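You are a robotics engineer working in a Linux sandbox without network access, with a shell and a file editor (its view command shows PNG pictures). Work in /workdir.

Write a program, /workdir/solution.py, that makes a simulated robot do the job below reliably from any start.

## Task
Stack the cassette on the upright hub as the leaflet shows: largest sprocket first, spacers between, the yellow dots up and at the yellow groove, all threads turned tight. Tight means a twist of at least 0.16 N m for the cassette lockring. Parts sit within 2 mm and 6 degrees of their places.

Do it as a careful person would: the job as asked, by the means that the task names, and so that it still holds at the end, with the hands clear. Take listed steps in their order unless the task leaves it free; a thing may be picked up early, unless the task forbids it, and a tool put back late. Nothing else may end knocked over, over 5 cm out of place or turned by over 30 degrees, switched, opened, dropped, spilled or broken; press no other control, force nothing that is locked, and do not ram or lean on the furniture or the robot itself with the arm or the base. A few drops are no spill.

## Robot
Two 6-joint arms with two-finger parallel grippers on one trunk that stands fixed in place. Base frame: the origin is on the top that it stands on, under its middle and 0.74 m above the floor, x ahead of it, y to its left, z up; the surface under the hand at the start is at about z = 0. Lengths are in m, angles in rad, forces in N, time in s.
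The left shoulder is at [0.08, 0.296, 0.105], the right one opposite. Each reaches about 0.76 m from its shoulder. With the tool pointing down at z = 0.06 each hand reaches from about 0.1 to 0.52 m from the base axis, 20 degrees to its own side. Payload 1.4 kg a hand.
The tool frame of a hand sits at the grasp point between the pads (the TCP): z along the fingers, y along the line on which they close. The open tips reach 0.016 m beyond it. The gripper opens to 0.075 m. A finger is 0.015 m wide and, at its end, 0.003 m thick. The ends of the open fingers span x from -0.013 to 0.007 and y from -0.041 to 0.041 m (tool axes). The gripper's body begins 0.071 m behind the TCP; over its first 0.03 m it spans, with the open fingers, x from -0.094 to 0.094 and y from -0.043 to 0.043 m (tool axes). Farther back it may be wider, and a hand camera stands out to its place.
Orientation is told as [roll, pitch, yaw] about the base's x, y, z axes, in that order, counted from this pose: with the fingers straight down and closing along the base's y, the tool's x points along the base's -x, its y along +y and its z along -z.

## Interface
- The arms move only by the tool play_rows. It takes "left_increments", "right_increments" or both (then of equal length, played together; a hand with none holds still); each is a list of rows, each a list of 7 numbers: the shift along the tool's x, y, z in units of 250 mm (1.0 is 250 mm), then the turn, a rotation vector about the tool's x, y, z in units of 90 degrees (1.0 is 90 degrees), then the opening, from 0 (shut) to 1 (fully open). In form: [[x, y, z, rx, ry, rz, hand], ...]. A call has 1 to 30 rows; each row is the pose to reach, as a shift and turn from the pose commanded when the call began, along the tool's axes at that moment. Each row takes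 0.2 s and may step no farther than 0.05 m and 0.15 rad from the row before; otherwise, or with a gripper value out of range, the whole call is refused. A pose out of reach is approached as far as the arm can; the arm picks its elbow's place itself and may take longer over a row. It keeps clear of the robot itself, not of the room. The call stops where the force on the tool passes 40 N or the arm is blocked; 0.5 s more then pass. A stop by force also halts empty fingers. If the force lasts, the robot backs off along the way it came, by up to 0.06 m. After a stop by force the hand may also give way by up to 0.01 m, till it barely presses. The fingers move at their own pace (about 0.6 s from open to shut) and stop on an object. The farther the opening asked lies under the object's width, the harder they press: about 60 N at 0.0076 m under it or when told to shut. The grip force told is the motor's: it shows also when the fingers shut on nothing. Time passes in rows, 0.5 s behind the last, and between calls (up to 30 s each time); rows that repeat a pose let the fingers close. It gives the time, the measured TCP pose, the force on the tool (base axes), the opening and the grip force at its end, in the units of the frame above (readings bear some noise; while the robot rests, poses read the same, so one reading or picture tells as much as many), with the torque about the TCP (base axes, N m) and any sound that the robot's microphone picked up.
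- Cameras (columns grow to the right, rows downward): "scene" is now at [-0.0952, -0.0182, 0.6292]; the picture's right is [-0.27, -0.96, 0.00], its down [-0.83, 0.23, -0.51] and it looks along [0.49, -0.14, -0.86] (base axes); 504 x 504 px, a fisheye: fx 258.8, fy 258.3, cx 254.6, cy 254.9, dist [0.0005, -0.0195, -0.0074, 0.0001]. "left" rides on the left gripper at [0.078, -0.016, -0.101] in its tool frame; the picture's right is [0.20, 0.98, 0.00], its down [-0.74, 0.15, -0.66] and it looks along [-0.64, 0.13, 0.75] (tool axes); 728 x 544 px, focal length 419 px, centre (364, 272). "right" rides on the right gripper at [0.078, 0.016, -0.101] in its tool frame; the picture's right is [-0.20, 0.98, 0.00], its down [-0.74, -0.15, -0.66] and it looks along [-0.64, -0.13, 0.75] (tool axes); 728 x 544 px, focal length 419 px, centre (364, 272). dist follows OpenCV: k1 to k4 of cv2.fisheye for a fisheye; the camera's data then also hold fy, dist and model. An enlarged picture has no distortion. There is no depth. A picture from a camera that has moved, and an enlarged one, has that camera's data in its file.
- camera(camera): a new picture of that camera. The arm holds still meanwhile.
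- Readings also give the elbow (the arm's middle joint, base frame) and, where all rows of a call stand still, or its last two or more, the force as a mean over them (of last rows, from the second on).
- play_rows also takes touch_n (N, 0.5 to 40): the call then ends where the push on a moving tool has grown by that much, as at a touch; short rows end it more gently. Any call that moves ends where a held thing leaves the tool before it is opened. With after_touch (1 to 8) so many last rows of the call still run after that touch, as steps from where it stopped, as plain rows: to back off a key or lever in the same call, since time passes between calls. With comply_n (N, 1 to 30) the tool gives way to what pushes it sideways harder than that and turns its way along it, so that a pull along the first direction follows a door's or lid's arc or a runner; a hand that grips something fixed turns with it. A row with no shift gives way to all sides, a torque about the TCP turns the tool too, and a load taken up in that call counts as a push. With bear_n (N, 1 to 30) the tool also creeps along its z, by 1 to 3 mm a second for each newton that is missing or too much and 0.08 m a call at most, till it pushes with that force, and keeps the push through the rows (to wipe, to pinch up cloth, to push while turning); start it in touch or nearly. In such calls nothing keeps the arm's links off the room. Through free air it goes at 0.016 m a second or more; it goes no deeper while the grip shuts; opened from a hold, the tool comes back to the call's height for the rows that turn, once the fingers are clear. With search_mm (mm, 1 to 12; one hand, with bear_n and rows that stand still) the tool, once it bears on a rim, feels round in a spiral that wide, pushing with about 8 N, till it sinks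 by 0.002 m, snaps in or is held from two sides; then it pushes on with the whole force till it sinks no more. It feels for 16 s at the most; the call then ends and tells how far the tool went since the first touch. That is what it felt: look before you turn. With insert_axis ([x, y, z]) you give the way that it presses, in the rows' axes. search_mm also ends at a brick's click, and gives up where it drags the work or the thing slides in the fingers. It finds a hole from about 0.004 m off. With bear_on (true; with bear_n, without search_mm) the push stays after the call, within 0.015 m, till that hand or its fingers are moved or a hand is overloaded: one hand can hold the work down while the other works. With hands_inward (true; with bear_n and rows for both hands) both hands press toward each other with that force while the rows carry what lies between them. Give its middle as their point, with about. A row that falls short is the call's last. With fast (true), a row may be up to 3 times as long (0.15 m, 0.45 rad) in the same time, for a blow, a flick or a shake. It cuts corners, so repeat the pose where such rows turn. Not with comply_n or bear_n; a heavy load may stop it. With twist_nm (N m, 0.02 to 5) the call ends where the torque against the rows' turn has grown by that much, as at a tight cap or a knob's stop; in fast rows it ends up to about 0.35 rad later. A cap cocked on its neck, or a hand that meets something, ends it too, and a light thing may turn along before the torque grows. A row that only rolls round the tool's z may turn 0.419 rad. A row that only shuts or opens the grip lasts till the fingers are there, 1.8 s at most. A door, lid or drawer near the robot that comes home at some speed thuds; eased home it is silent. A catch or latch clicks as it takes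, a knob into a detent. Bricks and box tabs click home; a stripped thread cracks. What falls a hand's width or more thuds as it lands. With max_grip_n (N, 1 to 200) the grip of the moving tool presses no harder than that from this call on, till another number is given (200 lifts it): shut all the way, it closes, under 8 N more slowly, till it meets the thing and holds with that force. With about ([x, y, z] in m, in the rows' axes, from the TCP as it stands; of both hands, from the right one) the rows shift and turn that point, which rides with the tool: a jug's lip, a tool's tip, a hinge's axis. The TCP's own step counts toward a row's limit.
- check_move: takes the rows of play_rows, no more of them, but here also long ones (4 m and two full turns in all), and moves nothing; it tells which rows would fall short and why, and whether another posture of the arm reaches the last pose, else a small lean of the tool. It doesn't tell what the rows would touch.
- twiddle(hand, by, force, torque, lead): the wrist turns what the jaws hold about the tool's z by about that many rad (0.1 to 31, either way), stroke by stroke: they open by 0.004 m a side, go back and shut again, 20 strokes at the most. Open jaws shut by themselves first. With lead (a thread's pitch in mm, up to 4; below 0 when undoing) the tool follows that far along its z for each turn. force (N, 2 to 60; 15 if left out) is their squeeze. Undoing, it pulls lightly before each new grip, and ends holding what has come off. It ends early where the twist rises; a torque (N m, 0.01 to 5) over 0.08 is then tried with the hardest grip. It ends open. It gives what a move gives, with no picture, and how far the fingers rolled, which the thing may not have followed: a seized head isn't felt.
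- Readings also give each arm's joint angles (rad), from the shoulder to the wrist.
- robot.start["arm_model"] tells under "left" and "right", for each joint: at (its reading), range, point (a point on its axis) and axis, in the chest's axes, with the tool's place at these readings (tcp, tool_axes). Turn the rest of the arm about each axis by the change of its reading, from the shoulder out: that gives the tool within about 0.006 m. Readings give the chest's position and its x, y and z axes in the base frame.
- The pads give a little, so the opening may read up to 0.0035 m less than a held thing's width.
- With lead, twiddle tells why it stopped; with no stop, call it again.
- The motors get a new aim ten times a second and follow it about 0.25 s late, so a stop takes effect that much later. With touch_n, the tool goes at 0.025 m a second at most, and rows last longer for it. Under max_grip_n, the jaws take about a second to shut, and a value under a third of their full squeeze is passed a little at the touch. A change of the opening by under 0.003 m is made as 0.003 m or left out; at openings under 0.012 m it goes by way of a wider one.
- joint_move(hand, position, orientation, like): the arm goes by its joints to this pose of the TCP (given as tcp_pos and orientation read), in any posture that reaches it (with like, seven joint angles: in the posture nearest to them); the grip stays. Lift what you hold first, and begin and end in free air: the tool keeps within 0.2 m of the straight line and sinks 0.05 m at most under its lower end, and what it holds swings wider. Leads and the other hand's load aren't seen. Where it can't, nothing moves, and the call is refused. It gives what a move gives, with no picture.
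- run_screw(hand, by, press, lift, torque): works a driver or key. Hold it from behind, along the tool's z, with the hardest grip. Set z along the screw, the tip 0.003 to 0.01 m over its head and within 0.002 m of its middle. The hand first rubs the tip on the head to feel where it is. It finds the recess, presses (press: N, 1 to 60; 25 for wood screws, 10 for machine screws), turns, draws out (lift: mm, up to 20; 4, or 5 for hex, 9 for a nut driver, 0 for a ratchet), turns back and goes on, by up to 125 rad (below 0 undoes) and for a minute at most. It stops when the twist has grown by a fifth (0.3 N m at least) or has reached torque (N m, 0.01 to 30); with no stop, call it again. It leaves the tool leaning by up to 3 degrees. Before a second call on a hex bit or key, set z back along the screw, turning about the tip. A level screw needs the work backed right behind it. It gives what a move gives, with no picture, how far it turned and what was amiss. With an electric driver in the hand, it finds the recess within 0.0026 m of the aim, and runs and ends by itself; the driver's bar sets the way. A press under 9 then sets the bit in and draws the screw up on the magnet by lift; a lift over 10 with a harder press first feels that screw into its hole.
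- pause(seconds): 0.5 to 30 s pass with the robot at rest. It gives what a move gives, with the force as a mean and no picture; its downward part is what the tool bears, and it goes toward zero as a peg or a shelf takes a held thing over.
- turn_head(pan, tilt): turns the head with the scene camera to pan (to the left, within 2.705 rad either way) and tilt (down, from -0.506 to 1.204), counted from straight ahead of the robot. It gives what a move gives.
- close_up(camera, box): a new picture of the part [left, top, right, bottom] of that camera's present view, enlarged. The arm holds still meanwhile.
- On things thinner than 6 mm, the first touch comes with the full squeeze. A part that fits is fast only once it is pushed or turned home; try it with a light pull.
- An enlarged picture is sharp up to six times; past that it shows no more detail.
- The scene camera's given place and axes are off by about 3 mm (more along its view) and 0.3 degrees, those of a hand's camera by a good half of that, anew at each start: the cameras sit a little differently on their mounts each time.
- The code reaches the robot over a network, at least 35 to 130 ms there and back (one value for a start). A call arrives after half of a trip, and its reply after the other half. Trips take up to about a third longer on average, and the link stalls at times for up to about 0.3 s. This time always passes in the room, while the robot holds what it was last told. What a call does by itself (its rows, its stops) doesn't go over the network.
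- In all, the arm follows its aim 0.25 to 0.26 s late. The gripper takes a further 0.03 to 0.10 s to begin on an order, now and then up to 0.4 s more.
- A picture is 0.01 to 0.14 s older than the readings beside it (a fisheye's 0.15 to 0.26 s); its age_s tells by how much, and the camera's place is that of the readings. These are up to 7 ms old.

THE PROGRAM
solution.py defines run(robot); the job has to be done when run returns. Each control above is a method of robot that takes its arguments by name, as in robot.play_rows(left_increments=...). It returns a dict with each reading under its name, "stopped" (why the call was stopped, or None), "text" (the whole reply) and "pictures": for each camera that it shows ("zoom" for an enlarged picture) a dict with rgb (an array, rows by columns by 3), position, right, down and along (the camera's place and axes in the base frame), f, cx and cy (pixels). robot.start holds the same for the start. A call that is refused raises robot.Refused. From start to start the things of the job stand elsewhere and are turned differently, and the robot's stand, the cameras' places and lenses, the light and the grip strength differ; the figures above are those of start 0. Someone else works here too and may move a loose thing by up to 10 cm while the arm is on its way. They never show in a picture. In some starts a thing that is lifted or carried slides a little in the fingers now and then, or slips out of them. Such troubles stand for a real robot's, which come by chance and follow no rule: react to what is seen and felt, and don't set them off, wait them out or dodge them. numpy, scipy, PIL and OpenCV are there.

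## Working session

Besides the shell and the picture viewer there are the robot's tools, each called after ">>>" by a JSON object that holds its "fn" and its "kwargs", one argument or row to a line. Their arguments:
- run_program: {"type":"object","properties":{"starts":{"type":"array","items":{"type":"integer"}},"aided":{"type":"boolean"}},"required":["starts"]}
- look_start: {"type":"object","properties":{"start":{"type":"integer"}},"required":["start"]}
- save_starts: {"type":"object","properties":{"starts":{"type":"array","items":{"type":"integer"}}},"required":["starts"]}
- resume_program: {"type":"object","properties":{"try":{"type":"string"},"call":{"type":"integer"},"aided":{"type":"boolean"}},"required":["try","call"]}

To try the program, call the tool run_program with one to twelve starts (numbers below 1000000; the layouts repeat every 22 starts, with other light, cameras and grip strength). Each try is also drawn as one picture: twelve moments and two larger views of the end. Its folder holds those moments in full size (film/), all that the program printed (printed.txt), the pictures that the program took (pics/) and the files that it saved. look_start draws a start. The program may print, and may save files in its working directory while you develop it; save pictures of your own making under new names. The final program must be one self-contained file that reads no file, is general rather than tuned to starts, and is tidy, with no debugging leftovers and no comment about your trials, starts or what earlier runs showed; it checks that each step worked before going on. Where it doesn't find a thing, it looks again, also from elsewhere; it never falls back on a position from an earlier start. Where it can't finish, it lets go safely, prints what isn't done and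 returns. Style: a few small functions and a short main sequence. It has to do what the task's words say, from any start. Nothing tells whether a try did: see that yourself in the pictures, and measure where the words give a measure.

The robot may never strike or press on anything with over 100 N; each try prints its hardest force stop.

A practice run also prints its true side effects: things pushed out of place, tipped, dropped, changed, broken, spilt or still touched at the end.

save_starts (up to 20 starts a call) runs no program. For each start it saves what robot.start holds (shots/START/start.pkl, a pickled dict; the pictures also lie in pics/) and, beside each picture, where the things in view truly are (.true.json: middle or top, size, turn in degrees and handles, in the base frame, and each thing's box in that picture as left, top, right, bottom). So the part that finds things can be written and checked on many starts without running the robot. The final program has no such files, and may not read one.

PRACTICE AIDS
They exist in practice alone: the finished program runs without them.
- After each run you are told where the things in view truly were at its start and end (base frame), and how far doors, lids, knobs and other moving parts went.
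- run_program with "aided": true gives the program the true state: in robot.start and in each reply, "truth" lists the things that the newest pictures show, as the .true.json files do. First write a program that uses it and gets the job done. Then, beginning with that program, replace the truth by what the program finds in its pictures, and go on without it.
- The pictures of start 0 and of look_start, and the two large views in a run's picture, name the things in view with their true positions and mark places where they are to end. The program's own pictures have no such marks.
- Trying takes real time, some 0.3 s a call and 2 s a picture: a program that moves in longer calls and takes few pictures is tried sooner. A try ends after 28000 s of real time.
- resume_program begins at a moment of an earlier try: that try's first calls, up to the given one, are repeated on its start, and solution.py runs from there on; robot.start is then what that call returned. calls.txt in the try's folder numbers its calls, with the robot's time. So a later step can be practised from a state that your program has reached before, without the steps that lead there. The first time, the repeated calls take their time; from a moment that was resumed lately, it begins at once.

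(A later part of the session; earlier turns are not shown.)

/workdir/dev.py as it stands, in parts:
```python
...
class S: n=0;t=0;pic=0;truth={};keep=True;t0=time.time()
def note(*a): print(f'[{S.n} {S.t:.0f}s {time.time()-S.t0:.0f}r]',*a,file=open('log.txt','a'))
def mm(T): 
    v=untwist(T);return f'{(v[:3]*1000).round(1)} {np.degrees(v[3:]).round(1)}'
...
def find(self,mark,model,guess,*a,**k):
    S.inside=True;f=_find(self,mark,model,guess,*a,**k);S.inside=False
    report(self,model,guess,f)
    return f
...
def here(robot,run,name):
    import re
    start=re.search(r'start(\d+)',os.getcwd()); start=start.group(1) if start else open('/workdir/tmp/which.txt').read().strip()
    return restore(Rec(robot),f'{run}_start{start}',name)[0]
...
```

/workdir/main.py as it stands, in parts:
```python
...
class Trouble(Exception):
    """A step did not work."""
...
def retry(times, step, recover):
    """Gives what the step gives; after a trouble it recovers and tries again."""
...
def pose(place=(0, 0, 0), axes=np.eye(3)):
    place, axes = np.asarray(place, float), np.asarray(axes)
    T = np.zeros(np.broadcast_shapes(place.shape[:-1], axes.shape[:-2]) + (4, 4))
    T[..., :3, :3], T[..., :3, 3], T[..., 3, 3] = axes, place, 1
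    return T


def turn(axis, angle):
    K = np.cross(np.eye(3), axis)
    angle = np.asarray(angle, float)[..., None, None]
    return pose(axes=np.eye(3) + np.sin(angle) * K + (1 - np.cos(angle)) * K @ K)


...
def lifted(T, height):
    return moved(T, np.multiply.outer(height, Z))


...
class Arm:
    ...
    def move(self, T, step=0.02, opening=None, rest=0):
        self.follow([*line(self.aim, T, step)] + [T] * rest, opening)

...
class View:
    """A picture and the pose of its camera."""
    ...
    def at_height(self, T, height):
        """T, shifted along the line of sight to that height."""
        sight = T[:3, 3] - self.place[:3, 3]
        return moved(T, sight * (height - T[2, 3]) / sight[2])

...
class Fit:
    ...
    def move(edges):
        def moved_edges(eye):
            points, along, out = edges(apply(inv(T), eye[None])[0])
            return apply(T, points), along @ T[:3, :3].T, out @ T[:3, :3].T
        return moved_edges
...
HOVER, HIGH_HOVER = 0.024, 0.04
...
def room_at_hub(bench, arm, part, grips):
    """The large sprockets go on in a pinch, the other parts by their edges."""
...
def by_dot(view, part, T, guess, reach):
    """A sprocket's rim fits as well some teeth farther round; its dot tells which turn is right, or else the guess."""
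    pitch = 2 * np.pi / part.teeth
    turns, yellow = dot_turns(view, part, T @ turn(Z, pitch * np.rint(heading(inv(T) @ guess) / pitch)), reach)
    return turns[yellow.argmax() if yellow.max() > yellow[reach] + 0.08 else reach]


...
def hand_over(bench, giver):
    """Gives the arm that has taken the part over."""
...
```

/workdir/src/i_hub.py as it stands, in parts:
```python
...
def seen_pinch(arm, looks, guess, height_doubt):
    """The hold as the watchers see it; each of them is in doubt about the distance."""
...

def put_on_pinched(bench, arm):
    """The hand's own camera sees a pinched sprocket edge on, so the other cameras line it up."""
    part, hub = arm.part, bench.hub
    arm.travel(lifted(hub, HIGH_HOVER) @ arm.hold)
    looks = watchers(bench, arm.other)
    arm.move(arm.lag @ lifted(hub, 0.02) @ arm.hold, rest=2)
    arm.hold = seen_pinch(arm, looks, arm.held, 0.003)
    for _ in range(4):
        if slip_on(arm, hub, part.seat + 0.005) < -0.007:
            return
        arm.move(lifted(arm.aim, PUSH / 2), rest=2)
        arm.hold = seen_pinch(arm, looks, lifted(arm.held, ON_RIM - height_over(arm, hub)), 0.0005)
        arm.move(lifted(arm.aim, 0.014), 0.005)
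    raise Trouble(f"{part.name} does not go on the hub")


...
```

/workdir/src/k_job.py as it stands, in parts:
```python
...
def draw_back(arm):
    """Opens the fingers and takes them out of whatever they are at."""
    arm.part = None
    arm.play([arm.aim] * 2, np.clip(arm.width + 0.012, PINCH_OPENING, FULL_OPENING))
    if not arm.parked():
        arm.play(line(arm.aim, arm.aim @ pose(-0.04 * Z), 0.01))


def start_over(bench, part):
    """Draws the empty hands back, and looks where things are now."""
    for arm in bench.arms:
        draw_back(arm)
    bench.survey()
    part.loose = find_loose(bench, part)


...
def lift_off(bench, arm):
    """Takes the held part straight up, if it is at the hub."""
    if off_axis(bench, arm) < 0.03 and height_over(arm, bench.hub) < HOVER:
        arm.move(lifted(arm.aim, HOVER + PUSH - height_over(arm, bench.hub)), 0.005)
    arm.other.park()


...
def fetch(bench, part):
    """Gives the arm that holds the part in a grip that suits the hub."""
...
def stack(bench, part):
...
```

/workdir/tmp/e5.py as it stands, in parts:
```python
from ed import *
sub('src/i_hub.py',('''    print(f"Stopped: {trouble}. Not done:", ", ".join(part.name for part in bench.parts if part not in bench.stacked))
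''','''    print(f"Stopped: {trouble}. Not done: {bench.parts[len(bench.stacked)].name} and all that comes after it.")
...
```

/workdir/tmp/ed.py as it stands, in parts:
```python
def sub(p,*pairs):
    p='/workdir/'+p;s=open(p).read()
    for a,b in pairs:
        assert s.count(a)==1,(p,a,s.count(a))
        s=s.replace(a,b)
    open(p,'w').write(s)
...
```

```bash
cd /workdir && cat src/j_loose.py src/k_job.py; cat dev.py; cat tmp/sol_dev.py
```

```text
# ---------------------------------------------------------------- a part that has gone astray

SEARCH_SIZE = 0.34


def likeliest_place(view, part, middle, taken):
    """Where, round that middle and off the places that are taken, the picture's edges run most like the part's rim."""
    span = np.arange(-SEARCH_SIZE / 2, SEARCH_SIZE / 2, 0.001)
    ground = middle + np.stack(np.meshgrid(span, span, 0, indexing="ij"), -1)[:, :, 0]
    spots = view.pixels(ground)
    ahead, aside = np.gradient(sample(view.tint(part.model[0][0]), spots), axis=(0, 1))
    edges = ((ahead + 1j * aside) ** 2).sum(-1) * view.shows(spots)
    free = norm(spots[:, :, None] - view.pixels(taken), axis=-1).min(-1) > 0.03 * view.scale(pose(middle))
    found = []
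    for angle in np.arange(0, 0.0127, 0.0016) / part.radius:
        points, out = apply(turn(Z, angle), np.array(toothed_rim(part.teeth) if part.teeth else circle(part.radius, 120)))
        rim = np.zeros((161, 161), complex)
        np.add.at(rim, tuple(np.rint(points[:, :2].T * 1000).astype(int) + 80), (out @ (1, 1j, 0)) ** 2)
        score = signal.correlate(edges / (abs(edges) + 0.0004), rim, "same").real * free
        found.append((pose(ground[best(score)]) @ turn(Z, angle), score.max()))
    return max(found, key=lambda candidate: candidate[1])[0]


def find_loose(bench, part):
    """The pose of a part that lies flat anywhere but in its place, or None."""
    pegs = [bench.board @ other.peg for other in bench.parts[bench.parts.index(part):] if other.peg is not None]
    taken, found = np.array(pegs + [lifted(bench.hub, -0.015)])[:, :3, 3], []
    for middle in np.stack(grid((0.15, 0.32, 0.49), np.arange(-0.55, 0.4, 0.18), 0.004), -1):
        view = bench.look(middle, SEARCH_SIZE)
        found.append((view, view.fit(part.rim, likeliest_place(view, part, middle, taken), [0.004] * 3 + [0.06] * 3)))
    view, fit = max(found, key=lambda candidate: candidate[1].share)
    if fit.share < 0.65:
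        return None
    T = view.at_height(fit.place, 0.001 + 0.007 * part.threaded)
    if (abs(inv(bench.board) @ T)[:2, 3] < BOARD_HALF).all():
        T = view.at_height(T, T[2, 3] + RACK_FLOOR)
    if not part.teeth:
        return pose(T[:3, 3], bench.board[:3, :3])
    turns, yellow = dot_turns(view, part, T, part.teeth // 2)
    return turns[yellow.argmax()] if yellow.max() > np.median(yellow) + 0.05 else T @ turn(Y, np.pi)


def offer(bench, giver):
    """Holds the part out and has the other hand look at it; gives its pose and the grip for that hand."""
    part, taker = giver.part, giver.other
    for _ in range(3):
        taker.park()
        place, grip = plan_hand_over(bench, giver)
        giver.travel(place @ giver.hold)
        toward = free_face(giver.hold) * place[:3, 2] - 0.5 * (place @ grip)[:3, 2]
        taker.travel(taker.vantage(place[:3, 3], toward, 0.1 + 1.6 * part.radius, 0.3, place @ grip), FULL_OPENING)
        seen = spot_flat(taker, part, giver.held, 0.025)
        turned = heading(inv(giver.held) @ seen)
        if abs(turned) < 0.2:
            return seen, grip
        giver.hold = turn(Z, -turned) @ giver.hold
    raise Trouble(f"the dot of {part.name} is not found")


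def hand_over(bench, giver):
    """Gives the arm that has taken the part over."""
    part, taker = giver.part, giver.other
    seen, grip = offer(bench, giver)
    if is_pinch(grip):
        pinch(taker, part, seen, grip)
    else:
        taker.travel(seen @ clear_of(part, grip), part.span + 0.008)
        seen = spot_flat(taker, part, seen, 0.012)
        approach(taker, part, seen, grip)
        grip_edges(taker, part, seen @ grip)
    taker.take(part, grip, giver.way_back[::-1] @ grip)
    away, giver.part = giver.held @ clear_of(part, giver.hold), None
    giver.relax()
    giver.grip(min(giver.width + PINCH_OPENING, FULL_OPENING))
    giver.move(away, 0.008)
    return taker


# ---------------------------------------------------------------- the job

def draw_back(arm):
    """Opens the fingers and takes them out of whatever they are at."""
    arm.part = None
    arm.play([arm.aim] * 2, np.clip(arm.width + 0.012, PINCH_OPENING, FULL_OPENING))
    if not arm.parked():
        arm.play(line(arm.aim, arm.aim @ pose(-0.04 * Z), 0.01))


def start_over(bench, part):
    """Draws the empty hands back, and looks where things are now."""
    for arm in bench.arms:
        draw_back(arm)
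    bench.survey()
    part.loose = find_loose(bench, part)


def off_axis(bench, arm):
    return norm((arm.held - bench.hub)[:2, 3])


def lift_off(bench, arm):
    """Takes the held part straight up, if it is at the hub."""
    if off_axis(bench, arm) < 0.03 and height_over(arm, bench.hub) < HOVER:
        arm.move(lifted(arm.aim, HOVER + PUSH - height_over(arm, bench.hub)), 0.005)
    arm.other.park()


def clear_hands(bench):
    """Parks both arms; one of them may have to wait for the other."""
    with contextlib.suppress(Trouble):
        bench.arms[1].park()
    for arm in bench.arms:
        arm.park()


def fetch(bench, part):
    """Gives the arm that holds the part in a grip that suits the hub."""
    arm = retry(5, lambda: (fetch_racked if part.peg is None and part.loose is None else fetch_flat)(bench, part),
                lambda: start_over(bench, part))
    for _ in range(4):
        if room_at_hub(bench, arm, part, arm.hold) > 0:
            return arm
        arm = retry(3, lambda: hand_over(bench, arm), lambda: draw_back(arm.other))
    raise Trouble(f"no hand gets a grip on {part.name} that suits the hub")


def put_on(bench, arm):
    part = arm.part
    step = put_on_pinched if part.peg is None else start_thread if part.threaded else put_on_by_edge
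    retry(3 if part.peg is None else 6, lambda: step(bench, arm), lambda: lift_off(bench, arm))
    if part.threaded:
        return tighten(bench, arm)
    with contextlib.suppress(Trouble):
        (leave_pinched if part.peg is None else leave_edges)(bench, arm)


def is_home(bench, part):
    """Whether the part is in its place; one that was left at the hub and lies nowhere else is rubbed home."""
    at_hub = min(off_axis(bench, arm) for arm in bench.arms) < 0.1
    bench.stacked.append(part)
    for _ in range(4):
        clear_hands(bench)
        if at_hub and is_seated(bench, part):
            return True
        part.loose = find_loose(bench, part)
        if part.loose is not None or part.threaded or not at_hub:
            break
        with contextlib.suppress(Trouble):
            rub_home(bench, part)
    bench.stacked.remove(part)
    return False


def stack(bench, part):
    for _ in range(3):
        with contextlib.suppress(Dropped):
            put_on(bench, fetch(bench, part))
        if is_home(bench, part):
            return
    raise Trouble(f"{part.name} does not stay in its place on the hub")


def prepare(bench):
    for arm in bench.arms:
        arm.rise()
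    bench.survey()
    for arm in bench.arms[::-1]:
        arm.other.park()
        calibrate(bench, arm)


def put_back(bench, arm):
    lift_off(bench, arm)
    arm.travel(arm.way_back[0] @ arm.hold)
    arm.follow(np.repeat(arm.lag @ arm.way_back @ arm.hold, 2, 0))


def give_up(bench, trouble):
    """Puts back what a hand holds, takes the hands away and tells what is missing."""
    for arm in bench.arms:
        with contextlib.suppress(Trouble, Dropped):
            if arm.part:
                put_back(bench, arm)
        draw_back(arm)
    print(f"Stopped: {trouble}. Not done: {bench.parts[len(bench.stacked)].name} and all that comes after it.")


def run(robot):
    bench = Bench(robot)
    try:
        prepare(bench)
        for part in bench.parts:
            stack(bench, part)
        print("The cassette is stacked and the lockring is tight.")
    except Exception as trouble:
        give_up(bench, trouble)
"""dev harness: logging, overlays, checkpoints"""
import sys; sys.path.insert(0,'/workdir')
import main,pickle,time,os,glob,inspect
from main import *
np.set_printoptions(precision=2,suppress=True,linewidth=220)
class S: n=0;t=0;pic=0;truth={};keep=True;t0=time.time()
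def note(*a): print(f'[{S.n} {S.t:.0f}s {time.time()-S.t0:.0f}r]',*a,file=open('log.txt','a'))
def mm(T): 
    v=untwist(T);return f'{(v[:3]*1000).round(1)} {np.degrees(v[3:]).round(1)}'
class Rec:
    def __init__(s,robot): s.r=robot;s.start=robot.start;s.Refused=robot.Refused;s.see(robot.start)
    def see(s,r):
        for t in r.get('truth',[]) or []: S.truth[t.get('name')]=t
    def __getattr__(s,name):
        if name.startswith('__'): raise AttributeError(name)
        f=getattr(s.r,name)
        def g(**k):
            r=f(**k);S.n+=1;S.t=r.get('time',S.t);s.see(r)
            if name=='play_rows' and 'out of reach' in r['text']: note('  !!',[l for l in r['text'].split('\n') if 'out of reach' in l])
            snd=[l for l in r['text'].split('\n') if 'sound' in l or 'heard' in l]
            if r.get('stopped') or snd: note('  !!',name,r.get('stopped'),snd)
            return r
        return g
    def __reduce__(s): return (int,())
_fit=View.fit
def overlay(view,model,Ts):
    im=cv2.cvtColor(view.picture['rgb'],cv2.COLOR_RGB2BGR).copy()
    for T,c in zip(Ts,((255,128,0),(0,0,255))):
        for name,e in model:
            for u,v in view.outline(e,T)[1].clip(-999,3000): cv2.circle(im,(int(round(u*8)),int(round(v*8))),6,c,-1,cv2.LINE_AA,3)
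    return im
def report(self,model,guess,f):
    g=guess.reshape(-1,4,4);g=g[len(g)//2]
    S.last=(self,f);who=inspect.stack()[2].function;S.pic+=1
    note(f'f{S.pic:03d}',who,'share',round(f.share,2),'off',mm(inv(g)@f.place),'at',(f.place[:3,3]*1000).round(1))
    cv2.imwrite(f'f{S.pic:03d}_{who}.jpg',overlay(self,model,[g,f.place]),[1,90])
    if S.keep: pickle.dump((dict(self.picture,rgb=cv2.imencode('.png',self.picture['rgb'])[1]),self.place,guess,f.place),open(f'f{S.pic:03d}.pkl','wb'))
def fit(self,model,guess,*a,**k):
    f=_fit(self,model,guess,*a,**k)
    if not S.inside: report(self,model,guess,f)
    return f
def find(self,mark,model,guess,*a,**k):
    S.inside=True;f=_find(self,mark,model,guess,*a,**k);S.inside=False
    report(self,model,guess,f)
    return f
_find=View.find;S.inside=False
View.fit=fit;View.find=find
def state(a,msg=''):
    note(msg,a.hand,'P',(a.tool[:3,3]*1000).round(1),'lag',((a.tool[:3,3]-a.aim[:3,3])*1000).round(1),np.degrees(untwist(a.tool@inv(a.aim))[3:]).round(1),'F',a.reply[a.hand+'_wrist_force'],'w',round(a.width*1000,1),a.reply[a.hand+'_gripper_force'])
import copyreg,types
def checkpoint(name,bench,**extra):
    ms=[(p.model,p.mark,p.rim) for p in bench.parts]
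    for p in bench.parts: p.model=p.mark=p.rim=None
    pickle.dump((S.n,S.pic,bench,extra),open(f'ck_{name}.pkl','wb'));note('CHECKPOINT',name,'call',S.n)
    for p,m in zip(bench.parts,ms): p.model,p.mark,p.rim=m
def restore(robot,run,name):
    path=sorted(glob.glob(f'/workdir/runs/{run}*/ck_{name}.pkl'))[0]
    S.n,S.pic,bench,extra=pickle.load(open(path,'rb'));bench.robot=robot
    for a in bench.arms: a.robot=robot;a.__dict__.setdefault('barred',[]);a.__dict__.setdefault('part',None);a.__dict__.setdefault('hold',np.eye(4));a.__dict__.setdefault('span',0)
    for p,q in zip(bench.parts,cassette()): p.__dict__.update(dict(q.__dict__,rolled=p.rolled,loose=getattr(p,'loose',None)))
    return bench,extra
def spy(name):
    if not hasattr(main,name): return
    f=getattr(main,name)
    def g(*a,**k):
        t=time.time();r=f(*a,**k)
        if name=='plan_pinch':
            arm,grip,angle=r;back=-grip[:3,2];tip=(grip@pose(0.016*Z))[:3,3]
            note('plan',a[1].teeth,arm.hand,'from',round(np.degrees(np.arctan2(back[1],back[0]))),'tip',round(np.degrees(np.arctan2(tip[1],tip[0]))),'side',round(grip[2,1]),'turn',round(np.degrees(angle)),'rolled',round(np.degrees(a[1].rolled),1),round(time.time()-t,1))
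        elif name=='plan_edge_grip':
            arm,grip,T=r;note('plan',a[1].name,arm.hand,'lean',round(np.degrees(np.arccos(-grip[2,2]))),'head',round(np.degrees(np.arctan2(grip[1,2],grip[0,2]))),'turn',round(np.degrees(heading(T))),round(time.time()-t,1))
        elif name=='find_loose': note('loose',None if r is None else mm(r))
        elif name=='plan_hand_over': note('offer',mm(r[0]),'grip',mm(r[1]),'hub room',room_at_hub(a[0],a[1].other,a[1].part,r[1]).round(4),round(time.time()-t,1))
        elif name=='slip_on': note('slip_on ->',round(r*1000,1),'depth',round(a[2]*1000,1))
        elif name=='stroke': note('stroke',r,'part',mm(inv(a[0].hub)@a[1].held),'M',a[1].reply[a[1].hand+'_ft_torque'],'w',round(a[1].width*1000,1))
        elif name=='feel_rim': note('rim',round(r*1000,1))
        elif name=='wiggle':
            arm,grip=a[0],a[0].hold;hub=inspect.stack()[1].frame.f_locals.get('hub')
            if hub is not None: note('  wiggle',a[4],'part',mm(inv(hub)@arm.tool@inv(grip)),'aim',mm(inv(hub)@arm.aim@inv(grip)),'F',arm.reply[arm.hand+'_wrist_force'],'w',round(arm.width*1000,1))
        elif name=='is_seated':
            vw,ft=S.last;sight=ft.place[:3,3]-vw.place[:3,3];lie=inv(a[0].hub)@moved(ft.place,sight*((a[0].hub-ft.place)[:2,3]@sight[:2])/(sight[:2]@sight[:2]))
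            note('STACKED' if r else '  ?? UNSEATED',a[1].name,mm(lifted(lie,-a[1].seat)))
        elif name=='calibrate': note('error',a[1].hand,np.degrees(a[1].error[:6]),a[1].error[6:]*1000)
        elif name=='seen_pinch': note('grip change',mm(a[0].hold@inv(r)))
        else:
            for x in list(a)+(list(r) if isinstance(r,tuple) else []):
                if isinstance(x,Arm): state(x,name)
        return r
    setattr(main,name,g);globals()[name]=g
for n in ('plan_pinch','pinch_racked','roll_in_slot','lift_from_slot','plan_edge_grip','slip_on','wiggle','is_seated','calibrate','seen_pinch','fetch_flat','grip_edges','leave_pinched','pinch','hand_over','plan_hand_over','find_loose','feel_rim','stroke','start_thread','let_go'): spy(n)

_init=Trouble.__init__
def tinit(self,*a):
    _init(self,*a);note('  ?? trouble',a,[f.function for f in inspect.stack()[1:7] if f.function not in('g','<lambda>','retry')])
Trouble.__init__=tinit
_play=Arm.play
def play(self,poses,*a,**k):
    r=_play(self,poses,*a,**k)
    if S.verbose: state(self,'   '+inspect.stack()[2].function+'/'+inspect.stack()[3].function)
    return r
Arm.play=play;S.verbose=False
def here(robot,run,name):
    import re
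    start=re.search(r'start(\d+)',os.getcwd()); start=start.group(1) if start else open('/workdir/tmp/which.txt').read().strip()
    return restore(Rec(robot),f'{run}_start{start}',name)[0]
def lay(b,arm,xy,z=0.07,flip=False):
    """dev only: lets the held part fall flat at xy"""
    part=arm.part
    yaws=turn(Z,AROUND)@turn(X,np.pi*flip)
    for zz in np.arange(z,0.25,0.01):
        places=pose([*xy,zz])@yaws
        room=arm.room(arm.inverse(places@arm.hold))
        if room.max()>0.012: break
    T=places[room.argmax()]@arm.hold;note('lay at',zz,room.max())
    arm.travel(T);arm.part=None
    arm.play([T]*2,np.clip(arm.width+0.012,0.02,0.075))
    if is_pinch(arm.hold): arm.play([T@pose(-0.045*Z)])
import sys; sys.path.insert(0,'/workdir')
from dev import *
import resource,traceback
_stack=main.stack
def stack(bench,part):
    checkpoint(str(bench.parts.index(part)),bench);return _stack(bench,part)
main.stack=stack
_give=main.give_up
def give(bench,e):
    note('TROUBLE',e,[x.name for x in traceback.extract_tb(e.__traceback__) if x.name not in('g','<lambda>','retry')][2:]);checkpoint('end',bench);_give(bench,e)
main.give_up=give
def run(robot):
    main.run(Rec(robot))
    note('mem',resource.getrusage(0).ru_maxrss//1024,'cpu',time.process_time())
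```

```bash
cd /workdir && cat tmp/ed.py tmp/sum.sh tmp/m.py; cat solution.py; ls runs/070*/ | head -50; tail -30 runs/069_start331/log.txt | cut -c1-200
```

```text
def sub(p,*pairs):
    p='/workdir/'+p;s=open(p).read()
    for a,b in pairs:
        assert s.count(a)==1,(p,a,s.count(a))
        s=s.replace(a,b)
    open(p,'w').write(s)
def between(p,a,b,new):
    p='/workdir/'+p;s=open(p).read();i=s.index(a);j=s.index(b,i) if b else len(s)
    open(p,'w').write(s[:i]+new+s[j:])
for r in /workdir/runs/$1*; do echo == $(basename $r) $(grep -c STACKED $r/log.txt) stacked; grep -h "STACKED" $r/log.txt | python3 -c "
import sys,re
o=[]
for l in sys.stdin:
    v=re.findall(r'\[([^\]]*)\]',l)
    if len(v)<3: o.append('None');continue
    p=list(map(float,v[1].split()));a=list(map(float,v[2].split()));o.append(f'{p[2]:.1f}/{(a[0]**2+a[1]**2)**.5:.0f}')
print(' '.join(o))"; grep -h "TROUBLE\|mem\|!!\|??" $r/log.txt | cut -c1-160; done
"""montage: python3 tmp/m.py cols width run:fit ... or paths"""
import sys,glob,cv2,numpy as np
cols,w=int(sys.argv[1]),int(sys.argv[2]);ims=[]
for a in sys.argv[3:]:
    if ':' in a:
        r,n=a.split(':');a=(sorted(glob.glob(f'/workdir/runs/{r}*/pics/{n[1:]}_*.png')) if n[0]=='p' else sorted(glob.glob(f'/workdir/runs/{r}*/f{int(n):03d}_*.jpg')))[0]
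    im=cv2.imread(a);h=w*3//4;s=min(w/im.shape[1],h/im.shape[0]);im=cv2.resize(im,None,fx=s,fy=s,interpolation=cv2.INTER_AREA)
    c=np.zeros((h,w,3),np.uint8);c[:im.shape[0],:im.shape[1]]=im[:h,:w];cv2.putText(c,a.split('_start')[-1][:26],(3,14),0,.5,(0,255,255),1);ims.append(c)
while len(ims)%cols: ims.append(0*ims[0])
cv2.imwrite('/workdir/tmp/a.png',np.vstack([np.hstack(ims[i:i+cols]) for i in range(0,len(ims),cols)]))
import sys; sys.path.insert(0,'/workdir')
from dev import *
def run(robot):
    b=here(robot,'069','2');part=b.parts[2]
    arm=fetch(b,part);checkpoint('lifted',b)
    def peek():
        v=b.look(arm.held[:3,3],0.3);cv2.imwrite(f'k{S.n:03d}.jpg',overlay(v,part.rim,[arm.held]*2));state(arm,f'room {arm.room(arm.inverse(arm.tool))*1000:.0f}')
    peek();b.robot.pause(seconds=2);peek()
    _f=arm.follow
    def follow(poses,*a,**k):
        for i in range(0,len(poses),3): _f(poses[i:i+3],*a,**k);peek()
    arm.follow=follow
    arm.travel(lifted(b.hub,HIGH_HOVER)@arm.hold)
calls.txt
ck_lifted.pkl
f029.pkl
f029_<genexpr>.jpg
f030.pkl
f030_<genexpr>.jpg
f031.pkl
f031_<genexpr>.jpg
f032.pkl
f032_<genexpr>.jpg
film
film.png
k174.jpg
k176.jpg
k178.jpg
k180.jpg
k182.jpg
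k184.jpg
k186.jpg
k188.jpg
k190.jpg
k192.jpg
k194.jpg
k196.jpg
k198.jpg
k200.jpg
log.txt
pics
printed.txt
solution.py
[146 323s 294r] STACKED spacer 1 [0.  0.1 0.7] [0.1 0.5 0. ]
[146 323s 294r] CHECKPOINT 2 call 146
[146 323s 294r] plan 32 left from 75 tip 45 side -1 turn -55 rolled 0.0 0.3
[148 330s 299r] f029 <genexpr> share 0.72 off [-6.6  6.7 -3.8] [-1.5  1.1  0.3] at [289.7 -41.5  72.3]
[148 330s 299r] f030 <genexpr> share 0.72 off [-6.6  6.7 -3.8] [-1.5  1.1  0.3] at [289.7 -41.5  72.3]
[148 330s 300r] plan 32 left from 75 tip 45 side -1 turn -55 rolled 0.3 0.3
[152 340s 308r] pinch left P [287.9  11.1 115.4] lag [0.2 0.2 0.2] [-0.   0.  -0.1] F [-0.2, 0.1, -0.7] w 1.1 59.8
[153 341s 309r] pinch_racked left P [286.6  10.6 115.5] lag [ 0.5 -0.4  0. ] [0.1 0.2 0.2] F [1.2, -0.4, -0.6] w 1.1 60.1
[156 346s 318r] roll_in_slot left P [288.8 -49.1 170.3] lag [-0.4  1.   0.2] [-0.1 -0.  -0.3] F [-1.4, 2.8, -2.1] w 20.0 0.1
[156 346s 318r] plan 32 right from 0 tip 90 side 1 turn 0 rolled -54.7 0.3
[161 363s 328r] f031 <genexpr> share 0.75 off [8.2 3.3 2.5] [ 0.6  1.3 -0.9] at [287.4 -46.4  79.7]
[161 363s 328r] f032 <genexpr> share 0.75 off [8.2 3.3 2.5] [ 0.6  1.3 -0.9] at [287.4 -46.4  79.7]
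[161 363s 329r] plan 32 right from 0 tip 90 side 1 turn 0 rolled -55.6 0.3
[166 373s 335r] pinch right P [282.7   6.5  95.2] lag [-1.2  0.6 -0.2] [-0.1 -0.   0.1] F [-0.8, -1.2, -0.2] w 1.1 60.1
[167 374s 337r] pinch_racked right P [282.2   6.9  95.4] lag [-0.   0.5  0.2] [-0.1  0.   0. ] F [1.5, 0.6, -0.2] w 1.1 59.9
[171 378s 342r] lift_from_slot right P [281.9   6.4 114.1] lag [-0.6  1.  -3.7] [ 0.1  0.3 -0.2] F [-0.9, -2.2, -1.6] w 1.1 59.6
[175 393s 357r] f033 find_hub_again share 0.53 off [ 0.4 -1.5 -4.7] [ 0.6  0.9 -1. ] at [ 319.  -186.2  157.3]
[177 395s 360r] f034 seen_pinch share 0.22 off [ -2.9 -22.2  -1.1] [-2.2  3.2 -5.6] at [ 322.5 -165.4  181.4]
[178 395s 362r] f035 seen_pinch share 0.22 off [ 0.1 16.4 12.4] [ 0.3 -2.3 -3.8] at [ 319.3 -204.   194.7]
[178 395s 362r]   ?? trouble ('the 32 tooth sprocket is not seen in the hand',) ['seen_pinch', 'put_on_pinched', 'put_on']
[183 411s 376r] f036 find_hub_again share 0.55 off [-0.6 -1.4 -4.3] [ 0.5  0.8 -1. ] at [ 320.  -186.4  157.7]
[185 414s 379r] f037 seen_pinch share 0.24 off [ -0.4 -22.3   0.8] [ 2.8 -4.6 -2.4] at [ 320.1 -165.4  184.2]
[186 414s 381r] f038 seen_pinch share 0.2 off [-17.   -9.7  -2.8] [-2.4 -4.7  0. ] at [ 336.7 -178.   180.7]
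[186 414s 381r]   ?? trouble ('the 32 tooth sprocket is not seen in the hand',) ['seen_pinch', 'put_on_pinched', 'put_on']
[191 430s 394r] f039 find_hub_again share 0.57 off [-0.2 -1.8 -4.8] [ 0.4  1.  -0.9] at [ 319.6 -185.9  157.1]
[193 432s 398r] f040 seen_pinch share 0.21 off [ -6.6 -20.2  -2. ] [-0.2  1.6 -2.6] at [ 326.9 -167.9  182.5]
[194 432s 400r] f041 seen_pinch share 0.21 off [ 1.1 17.4 11.2] [ 3.   6.1 -0.7] at [ 319.1 -205.5  195.6]
[194 432s 400r]   ?? trouble ('the 32 tooth sprocket is not seen in the hand',) ['seen_pinch', 'put_on_pinched', 'put_on']
[194 432s 400r] TROUBLE Trouble('the 32 tooth sprocket is not seen in the hand') ['stack', 'put_on', 'put_on_pinched', 'seen_pinch']
[194 432s 400r] CHECKPOINT end call 194
```

View /workdir/start0/pics/000_scene.png

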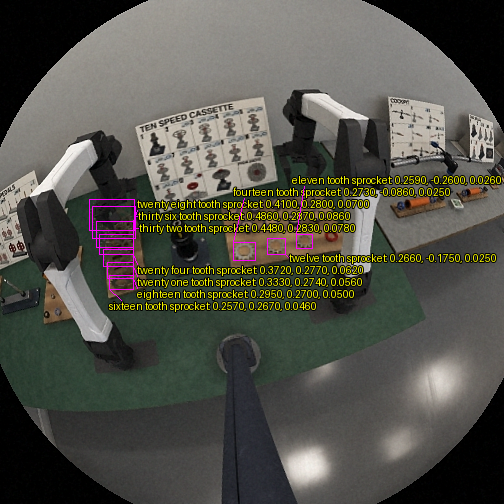

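```bash
cd /workdir && cp -r src tmp/src_070 && python3 - <<'E'
import sys; sys.path.insert(0,'tmp')
from ed import *
sub('src/i_hub.py',
('''def put_on_pinched(bench, arm):
''','''def swung_pinch(arm, looks):
    """The hold of a sprocket that has swung round the fingertips."""
    part, tips = arm.part, pose((arm.hold @ pose(0.012 * Z))[:3, 3])
    guesses, found = arm.held @ tips @ turn(Z, np.arange(-1.6, 1.6, 0.1)) @ inv(tips), []
    for look in looks:
        view = look((arm.held @ tips)[:3, 3], 4 * part.radius)
        found += [(view, view.find(part.rim, part.rim, guess, 0.012, [0.003] * 3 + [0.05] * 3), guess) for guess in guesses]
    view, fit, guess = max(found, key=lambda candidate: candidate[1].share)
    if fit.share < 0.4:
        raise Trouble(f"{part.name} is not seen in the hand")
    return inv(by_dot(view, part, view.at_height(fit.place, guess[2, 3]), guess, 4)) @ arm.tool


def put_on_pinched(bench, arm):
'''),
('''    arm.move(arm.lag @ lifted(hub, 0.02) @ arm.hold, rest=2)
    arm.hold = seen_pinch(arm, looks, arm.held, 0.003)
''','''    arm.move(arm.lag @ lifted(hub, 0.02) @ arm.hold, rest=2)
    try:
        arm.hold = seen_pinch(arm, looks, arm.held, 0.003)
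    except Trouble:
        arm.move(lifted(arm.aim, HIGH_HOVER - 0.02), rest=2)
        arm.hold = swung_pinch(arm, looks)
        raise
'''))
sub('src/k_job.py',
('''    """Gives the arm that holds the part in a grip that suits the hub."""
    arm = retry(5, lambda: (fetch_racked if part.peg is None and part.loose is None else fetch_flat)(bench, part),
                lambda: start_over(bench, part))
    for _ in range(4):
        if room_at_hub(bench, arm, part, arm.hold) > 0:
            return arm
        arm = retry(3, lambda: hand_over(bench, arm), lambda: draw_back(arm.other))
    raise Trouble(f"no hand gets a grip on {part.name} that suits the hub")


def put_on(bench, arm):
    part = arm.part
    step = put_on_pinched if part.peg is None else start_thread if part.threaded else put_on_by_edge
    retry(3 if part.peg is None else 6, lambda: step(bench, arm), lambda: lift_off(bench, arm))
    if part.threaded:
''','''    retry(5, lambda: (fetch_racked if part.peg is None and part.loose is None else fetch_flat)(bench, part),
          lambda: start_over(bench, part))


def holder(bench):
    return next(arm for arm in bench.arms if arm.part)


def ready_holder(bench):
    """The arm that holds the part, once it does so in a grip that suits the hub."""
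    for _ in range(4):
        arm = holder(bench)
        if room_at_hub(bench, arm, arm.part, arm.hold) > 0:
            return arm
        retry(3, lambda: hand_over(bench, arm), lambda: draw_back(arm.other))
    raise Trouble(f"no hand gets a grip on {holder(bench).part.name} that suits the hub")


def put_on(bench, part):
    step = put_on_pinched if part.peg is None else start_thread if part.threaded else put_on_by_edge
    retry(4 if part.peg is None else 6, lambda: step(bench, ready_holder(bench)), lambda: lift_off(bench, holder(bench)))
    arm = holder(bench)
    if part.threaded:
'''),
('''            put_on(bench, fetch(bench, part))
''','''            fetch(bench, part)
            put_on(bench, part)
'''))
E
python3 build.py; cat > solution.py <<'E'
import sys; sys.path.insert(0,'/workdir')
from dev import *
_sw=main.swung_pinch
def sw(arm,looks):
    S.inside=True;_f=View.find;View.find=dev._find
    try: r=_sw(arm,looks)
    finally: View.find=_f;S.inside=False
    note('swung',mm(arm.hold@inv(r)),'tip r',norm((r@pose(0.016*Z))[:2,3])*1000,arm.part.radius*1000)
    return r
import dev
main.swung_pinch=sw
def run(robot):
    b=here(robot,'069','2');part=b.parts[2]
    main.stack(b,part)
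E
cat tmp/which.txt
```

```text
331
```

>>> {"fn": "resume_program", "kwargs": {
  "try": "069_start331",
  "call": 146
}}

```text
start 331: the program ran to its end; ended at 436 s after 47 calls; force stops 0; side effects: none; picture: runs/071_start331/film.png
truly, at the start (base frame, m): thirty six tooth sprocket middle [0.319, -0.04, 0.086], turned 94.0 degrees; thirty two tooth sprocket middle [0.281, -0.043, 0.078], turned 94.0 degrees; twenty eight tooth sprocket middle [0.243, -0.046, 0.07], turned 94.0 degrees; sprocket spacer middle [0.35, -0.448, 0.027], turned -81.0 degrees; twenty four tooth sprocket middle [0.204, -0.049, 0.062], turned 94.0 degrees; twenty one tooth sprocket middle [0.166, -0.052, 0.056], turned 94.0 degrees; sprocket spacer middle [0.372, -0.59, 0.027], turned -81.0 degrees; eighteen tooth sprocket middle [0.128, -0.055, 0.05], turned 94.0 degrees; sixteen tooth sprocket middle [0.09, -0.058, 0.046], turned 94.0 degrees; sprocket spacer middle [0.276, -0.423, 0.027], turned -81.0 degrees; fourteen tooth sprocket middle [0.18, -0.34, 0.025], turned -81.0 degrees; sprocket spacer middle [0.286, -0.494, 0.027], turned -81.0 degrees; sprocket spacer middle [0.297, -0.565, 0.027], turned -81.0 degrees; eleven tooth sprocket middle [0.206, -0.513, 0.026], turned -81.0 degrees; cassette lockring middle [0.219, -0.597, 0.025], turned -81.0 degrees; red pedal body middle [0.425, 0.275, 0.06], turned -90.0 degrees
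truly, at the end (base frame, m): thirty six tooth sprocket middle [0.31, -0.185, 0.126], turned -89.0 degrees; sprocket spacer middle [0.329, -0.306, 0.027], turned -81.0 degrees; thirty two tooth sprocket middle [0.31, -0.185, 0.13], turned -90.0 degrees; twenty eight tooth sprocket middle [0.243, -0.046, 0.07], turned 94.0 degrees; twenty four tooth sprocket middle [0.205, -0.048, 0.062], turned 94.0 degrees; twenty one tooth sprocket middle [0.166, -0.051, 0.057], turned 94.0 degrees; eighteen tooth sprocket middle [0.128, -0.054, 0.051], turned 94.0 degrees; sixteen tooth sprocket middle [0.09, -0.057, 0.047], turned 94.0 degrees; fourteen tooth sprocket middle [0.18, -0.34, 0.025], turned -81.0 degrees; twelve tooth sprocket middle [0.194, -0.429, 0.025], turned -81.0 degrees; eleven tooth sprocket middle [0.206, -0.513, 0.026], turned -81.0 degrees; cassette lockring middle [0.219, -0.597, 0.025], turned -81.0 degrees
```

```bash
cd /workdir && cut -c1-190 runs/071_start331/log.txt | tail -28
```

```text
[146 0s 1r] plan 32 left from 75 tip 45 side -1 turn -55 rolled 0.0 0.4
[148 331s 6r] f029 <genexpr> share 0.72 off [-6.2  8.1 -2.9] [-1.5  1.3  0.1] at [288.6 -40.2  72.7]
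[148 331s 7r] f030 <genexpr> share 0.72 off [-6.2  8.1 -2.9] [-1.5  1.3  0.1] at [288.6 -40.2  72.7]
[148 331s 7r] plan 32 left from 75 tip 45 side -1 turn -55 rolled 0.2 0.3
[153 342s 15r] pinch left P [287.8  12.5 113.6] lag [0.2 0.1 0.1] [ 0. -0. -0.] F [-0.1, -1.4, -1.0] w 1.1 59.3
[154 343s 16r] pinch_racked left P [286.2  11.7 113.8] lag [ 0.5 -0.7  0.2] [0.  0.3 0. ] F [2.8, -0.8, -0.3] w 1.1 60.4
[157 349s 24r] roll_in_slot left P [289.2 -48.3 167.8] lag [0.  0.9 0. ] [-0.2  0.1 -0.5] F [-2.0, 2.3, -2.7] w 20.0 0.0
[157 349s 24r] plan 32 right from 0 tip 90 side 1 turn 0 rolled -54.8 0.4
[162 367s 37r] f031 <genexpr> share 0.66 off [10.7  0.4  4.7] [ 2.3 -0.1 -0.5] at [284.4 -48.9  79.2]
[162 367s 37r] f032 <genexpr> share 0.67 off [10.6  0.4  4.6] [ 2.3 -0.  -0.6] at [284.4 -48.9  79.2]
[162 367s 38r] plan 32 right from 0 tip 90 side 1 turn 0 rolled -55.4 0.3
[167 377s 44r] pinch right P [280.3   3.9  94.9] lag [-0.1  0.1 -0.1] [-0.1 -0.   0.1] F [-0.1, 0.3, -0.5] w 1.1 60.0
[168 378s 45r] pinch_racked right P [282.6   3.6  95.2] lag [-0.8 -0.6  0.2] [ 0.2 -0.1 -0.1] F [-2.0, -2.2, -0.1] w 1.1 60.2
[172 382s 50r] lift_from_slot right P [283.2   5.8 114.1] lag [-0.4  2.9 -3.6] [ 0.  -0.   0.3] F [3.7, 4.6, 0.9] w 1.1 60.3
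[175 395s 63r] f033 find_hub_again share 0.58 off [ 0.8 -1.  -4.2] [ 0.5  0.9 -0.9] at [ 318.6 -186.8  157.8]
[177 398s 67r] f034 seen_pinch share 0.64 off [-4.7  0.  -2.1] [0.1 0.8 0. ] at [ 323.3 -187.   180.4]
[178 398s 69r] f035 seen_pinch share 0.54 off [-3.2 -0.8 -0.5] [ 0.3  0.3 -0.1] at [ 321.8 -186.2  182. ]
[178 398s 69r] grip change [-3.4 -0.5 -0.7] [ 0.2  0.6 -0. ]
[183 407s 75r]   wiggle 1 part [ 0.8  0.3 -3.2] [-0.2 -0.5 -0.3] aim [ 0.1  0.8 -2.1] [-0.2 -0.3 -0.1] F [-0.4, 0.9, 0.0] w 1.1
[184 410s 77r]   wiggle 1 part [ 0.7  0.7 -9.1] [-0.2 -0.6 -0.3] aim [ 0.1  0.8 -8.3] [-0.2 -0.3 -0.1] F [-0.9, 1.7, 0.5] w 1.1
[185 412s 80r]   wiggle 1 part [  0.9   0.6 -15.4] [-0.2 -0.3 -0.2] aim [  0.2   0.8 -14.2] [-0.2 -0.3 -0.1] F [-0.9, 0.4, -0.3] w 1.1
[186 415s 83r]   wiggle 1 part [  0.6   1.1 -20.8] [-0.2 -0.6 -0.1] aim [  0.2   0.8 -20.5] [-0.2 -0.3 -0.1] F [-0.9, 2.6, 1.8] w 1.1
[187 418s 87r]   wiggle 1 part [  1.1   0.6 -24. ] [0.  0.2 0.3] aim [  0.2   0.8 -25.9] [-0.2 -0.3 -0.1] F [-2.1, 1.1, 1.7] w 0.9
[188 420s 90r]   wiggle 1 part [  1.3   0.7 -24.4] [-0.3  0.   0.3] aim [  0.3   0.7 -29.1] [-0.2 -0.3 -0.1] F [-0.3, 1.2, 4.2] w 0.9
[188 420s 90r] slip_on -> -24.4 depth -27.8
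[190 424s 92r] leave_pinched right P [ 384.2 -241.8  141.4] lag [-1.  -0.9 -0.4] [-0.  0.  0.] F [-2.0, 1.2, 0.9] w 11.9 0.1
[193 436s 100r] f036 is_seated share 0.57 off [-2.8  1.2 -3.2] [0.3 0.5 0.5] at [ 322.1 -189.   125.9]
[193 436s 100r] STACKED the 32 tooth sprocket [0.1 0.1 0.2] [0.3 0.5 0.5]
```

```bash
cd /workdir && for r in runs/041_* runs/045_* runs/063_* runs/062_*; do echo -n "$(basename $r): "; grep -h " plan [0-9]* .* turn 0 " $r/log.txt | awk '{k=$5; s[k]=$10-$8; f[k]=$8; t[k]=$10; if(!(k in seen)){seen[k]=1; o[++n]=k}} END{for(i=1;i<=n;i++) printf "%s:%s/%s ", o[i], f[o[i]], t[o[i]]; print ""}'; done
```

```text
041_start110: 36:0/90 32:0/75 28:-5/40 24:-5/-5 21:-5/-5 18:-5/-5 16:-5/-5 
041_start111: 36:-15/60 32:-10/50 28:-5/70 24:10/-20 21:5/-25 18:5/-25 16:0/-15 
041_start115: 36:20/5 32:10/10 28:-5/40 24:-5/25 21:-5/-5 18:-5/-5 16:0/0 
041_start119: 36:-5/100 32:-15/75 28:-15/45 24:-5/-5 21:-5/-5 18:-5/-5 16:-10/-10 
041_start123: 36:-25/-85 32:-35/-20 28:-5/-65 24:-10/-10 21:-20/-20 18:-25/-25 16:-30/-30 
041_start125: 36:-50/-20 
041_start126: 36:-5/85 32:-5/85 28:-10/65 24:-10/65 21:45/-15 18:20/20 16:40/10 
041_start128: 36:-15/-75 32:-5/-65 28:20/5 24:10/-5 21:5/5 18:10/-5 16:0/30 
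045_start245: 36:-5/55 32:20/5 28:-5/-5 24:-20/-5 21:-20/-20 18:-15/-15 16:-15/-15 
045_start246: 36:-25/35 32:25/-50 28:20/-10 24:-5/-50 21:-10/-10 18:-10/-25 16:-15/-15 
045_start248: 36:0/60 32:10/-5 28:-10/50 24:-10/20 21:-10/-10 18:-10/-10 16:-10/-10 
045_start250: 36:20/-10 32:10/-5 28:-5/55 24:-5/40 21:-5/-35 18:-5/-5 16:-5/10 
045_start252: 36:-35/40 32:10/10 28:5/5 24:5/-25 21:0/-15 18:0/-15 16:-5/-20 
045_start254: 36:-10/65 
045_start256: 36:20/65 32:25/25 28:0/60 24:0/45 21:0/-30 18:0/-30 16:-5/-5 
045_start257: 36:-55/-10 32:-35/-35 28:-20/-35 24:-5/-5 21:-10/-10 18:5/5 16:5/5 
045_start260: 36:25/70 32:20/35 28:20/-10 24:10/10 21:5/5 18:10/-5 16:5/5 
045_start262: 36:-5/70 32:-5/55 28:-5/40 24:-5/25 21:0/0 18:-5/25 16:-5/-5 
063_start312: 36:15/105 32:35/-25 28:20/5 24:0/0 21:-10/-10 18:-10/-25 16:-15/-15 
063_start317: 36:-5/100 32:0/90 28:-15/45 24:-10/5 21:-10/5 18:-10/5 16:-10/-10 
063_start319: 36:-55/-10 32:-5/10 28:-5/-5 24:-10/-10 21:-15/0 18:-10/-10 16:-20/-20 
063_start321: 36:-25/-85 32:-10/65 28:-10/-70 24:-10/-10 21:-20/-20 18:-25/-25 16:-30/-30 
063_start323: 36:0/45 32:-10/65 28:-25/-25 24:50/95 
063_start324: 36:-5/100 32:-10/80 
063_start326: 36:40/25 32:30/0 28:15/15 24:10/10 21:10/-20 18:10/-5 16:10/10 
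063_start331: 36:-5/85 32:-5/70 
063_start332: 36:-5/85 32:-5/55 28:-10/35 24:-10/-10 21:-10/-10 18:-10/-10 16:-10/-10 
063_start333: 36:-10/-85 32:0/30 28:-5/-20 24:-20/-5 21:-20/-20 18:-20/-20 16:-20/-20 
062_start300: 36:30/60 
062_start301: 36:-50/-20 
062_start302: 36:-5/85 
062_start303: 36:15/0 
062_start304: 36:25/70 
062_start305: 36:35/35 
062_start306: 36:-5/70 
062_start307: 36:25/25 
062_start308: 36:0/90 
062_start309: 36:-15/60 
062_start310: 36:-35/-50 
062_start311: 36:-35/-5 
```

```bash
cd /workdir && python3 - <<'E'
import glob,re,numpy as np
for r in sorted(glob.glob('runs/041_*')+glob.glob('runs/045_*')+glob.glob('runs/063_*')):
    out=[];first=True;e=[]
    for l in open(r+'/log.txt'):
        if 'CHECKPOINT' in l: first=True
        if 'grip change' in l and first:
            v=re.findall(r'\[([^\]]*)\]',l);p=np.array(v[1].split(),float);a=np.array(v[2].split(),float)
            out.append(f'{np.hypot(*p[:2]):.0f}/{a[2]:.0f}');first=False
        if ' line_up share' in l and first:
            v=re.findall(r'\[([^\]]*)\]',l);p=np.array(v[1].split(),float);a=np.array(v[2].split(),float)
            e.append(f'{np.linalg.norm(p):.0f}/{np.hypot(*a[:2]):.0f}');first=False
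    print(r[5:],' '.join(out),' | ',' '.join(e))
E
```

```text
041_start110 1/0 1/0 1/0 3/0 2/0 1/0 3/-0  |  1/0 1/1 1/0 1/1 1/1 2/1 0/1 1/1 1/0 4/1 1/0 1/1 0/0
041_start111 2/-2 4/0 2/1 1/1 1/1 0/0 4/-2  |  1/1 1/1 1/1 1/1 0/0 1/1 1/1 1/0 1/0 1/1 1/1 0/1 1/1
041_start115 4/2 3/1 1/0 1/1 4/-0 4/-0 3/-0  |  1/1 1/1 1/1 0/1 2/0 0/0 1/0 1/0 0/1 1/0 1/1 1/0 1/1
041_start119 1/1 2/0 2/0 4/1 4/1 3/0 3/-0  |  1/1 2/1 1/1 1/1 1/2 1/1 1/1 1/1 1/1 1/1 1/1 1/1 1/1
041_start123 2/-1 5/-0 6/3 3/1 1/0 3/1 2/0  |  0/1 1/0 1/0 1/2 1/0 1/0 1/0 1/1 1/1
041_start125   |  
041_start126 7/-4 7/-5 1/-1 4/-2 2/0 10/3 5/1  |  0/1 0/3 1/1 0/1 1/1 2/1 1/2 1/1 1/2 2/2 2/1 1/2 1/2
041_start128 2/-1 3/0 3/1 4/0 2/2 4/1 4/0  |  1/0 2/2 1/1 1/1 1/0 1/1 1/1
045_start245 7/0 5/5 10/-2 5/-0 6/0 7/-1 5/1  |  1/3 1/1 0/0 1/0 1/1 0/1 0/1 1/1 1/0 0/1 1/1 0/1 0/0
045_start246 1/-1 3/0 1/1 0/1 1/0 1/1 1/1  |  1/1 1/0 1/2 1/1 1/0 1/2 1/1 1/1 1/2 1/1 1/0 1/1 1/2
045_start248 3/1 4/1 6/1 4/1 5/1 4/0 5/1  |  1/1 0/1 0/1 1/1 0/2 1/0 0/1 1/1 0/1 1/0 2/1 1/0 0/0
045_start250 2/2 2/1 2/1 3/0 3/1 3/0 3/0  |  1/0 1/0 1/0 1/2 2/1 1/1 1/1 1/1 0/2 0/1 1/1 1/0 1/1
045_start252 1/-1 1/1 1/1 2/1 1/2 3/2 3/1  |  0/1 1/0 1/0 1/0 1/2 1/0 1/0 0/1 1/0 1/1 0/0 1/2 1/1
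045_start254   |  
045_start256 3/2 4/2 0/2 3/2 2/2 4/2 4/2  |  1/0 1/1 1/2 1/2 0/1 1/1 2/1 1/2 1/2 1/1 1/3 0/1 0/1
045_start257 1/-1 1/0 3/-1 3/0 1/-0 0/0 3/0  |  1/0 1/1 2/1 1/2 1/1 0/1 0/0 1/0 1/1 1/0 1/1 1/0 1/1
045_start260 4/1 1/0 1/1 3/2 1/1 1/1 1/1  |  1/1 1/0 1/0 0/0 1/1 2/1 1/1 1/1 2/1 2/1 1/0 2/1 0/2
045_start262 2/0 6/-0 4/0 7/-1 6/-1 7/-3 6/0  |  0/1 1/1 1/1 1/1 0/0 0/1 1/1 0/2
063_start312 2/0 2/3 3/0 2/2 3/0 2/0 3/0  |  1/1 1/1 1/2 1/1 0/0 1/1 1/0 1/1 0/1 1/1 1/1 0/1 1/2
063_start317 2/1 5/-0 2/0 2/0 2/-0 3/-0 3/-0  |  1/0 0/0 1/1 1/2 1/0 2/0 1/1 1/1 1/1 3/1 2/1
063_start319 2/-1 6/-3 3/-0 4/0 4/-0 3/-0 4/0  |  1/0 1/0 1/0 1/1 1/1 1/1 1/0 0/1 1/1 1/1 0/1 1/0 1/2
063_start321 2/-0 2/-1 4/0 5/-0 3/-0 5/0 4/-0  |  1/0 1/0 1/2 1/1 1/1 0/0 1/0 1/2 1/0 1/0 1/2 1/0 0/0
063_start323 10/-4 5/0 3/1 10/-10  |  1/3 0/0 0/1
063_start324 3/-1  |  1/1
063_start326 4/1 4/1 3/1 1/1 3/1 3/2 3/1  |  1/1 1/0 1/1 1/1 1/0 1/1 0/0 2/1 1/1 1/1 1/1 1/1 1/2
063_start331 7/-3  |  1/1
063_start332 4/0 7/-2 5/-0 4/0 3/1 2/1 2/0  |  1/1 1/0 1/0 1/1 1/2 1/1 1/1 1/1 2/1 1/2 1/0 1/1 1/1
063_start333 3/1 3/1 5/1 5/0 3/0 5/-0 5/-0  |  1/1 1/1 0/1 1/1 0/1 0/1 0/0 1/1 0/0 0/1 1/1 1/1 1/1
```

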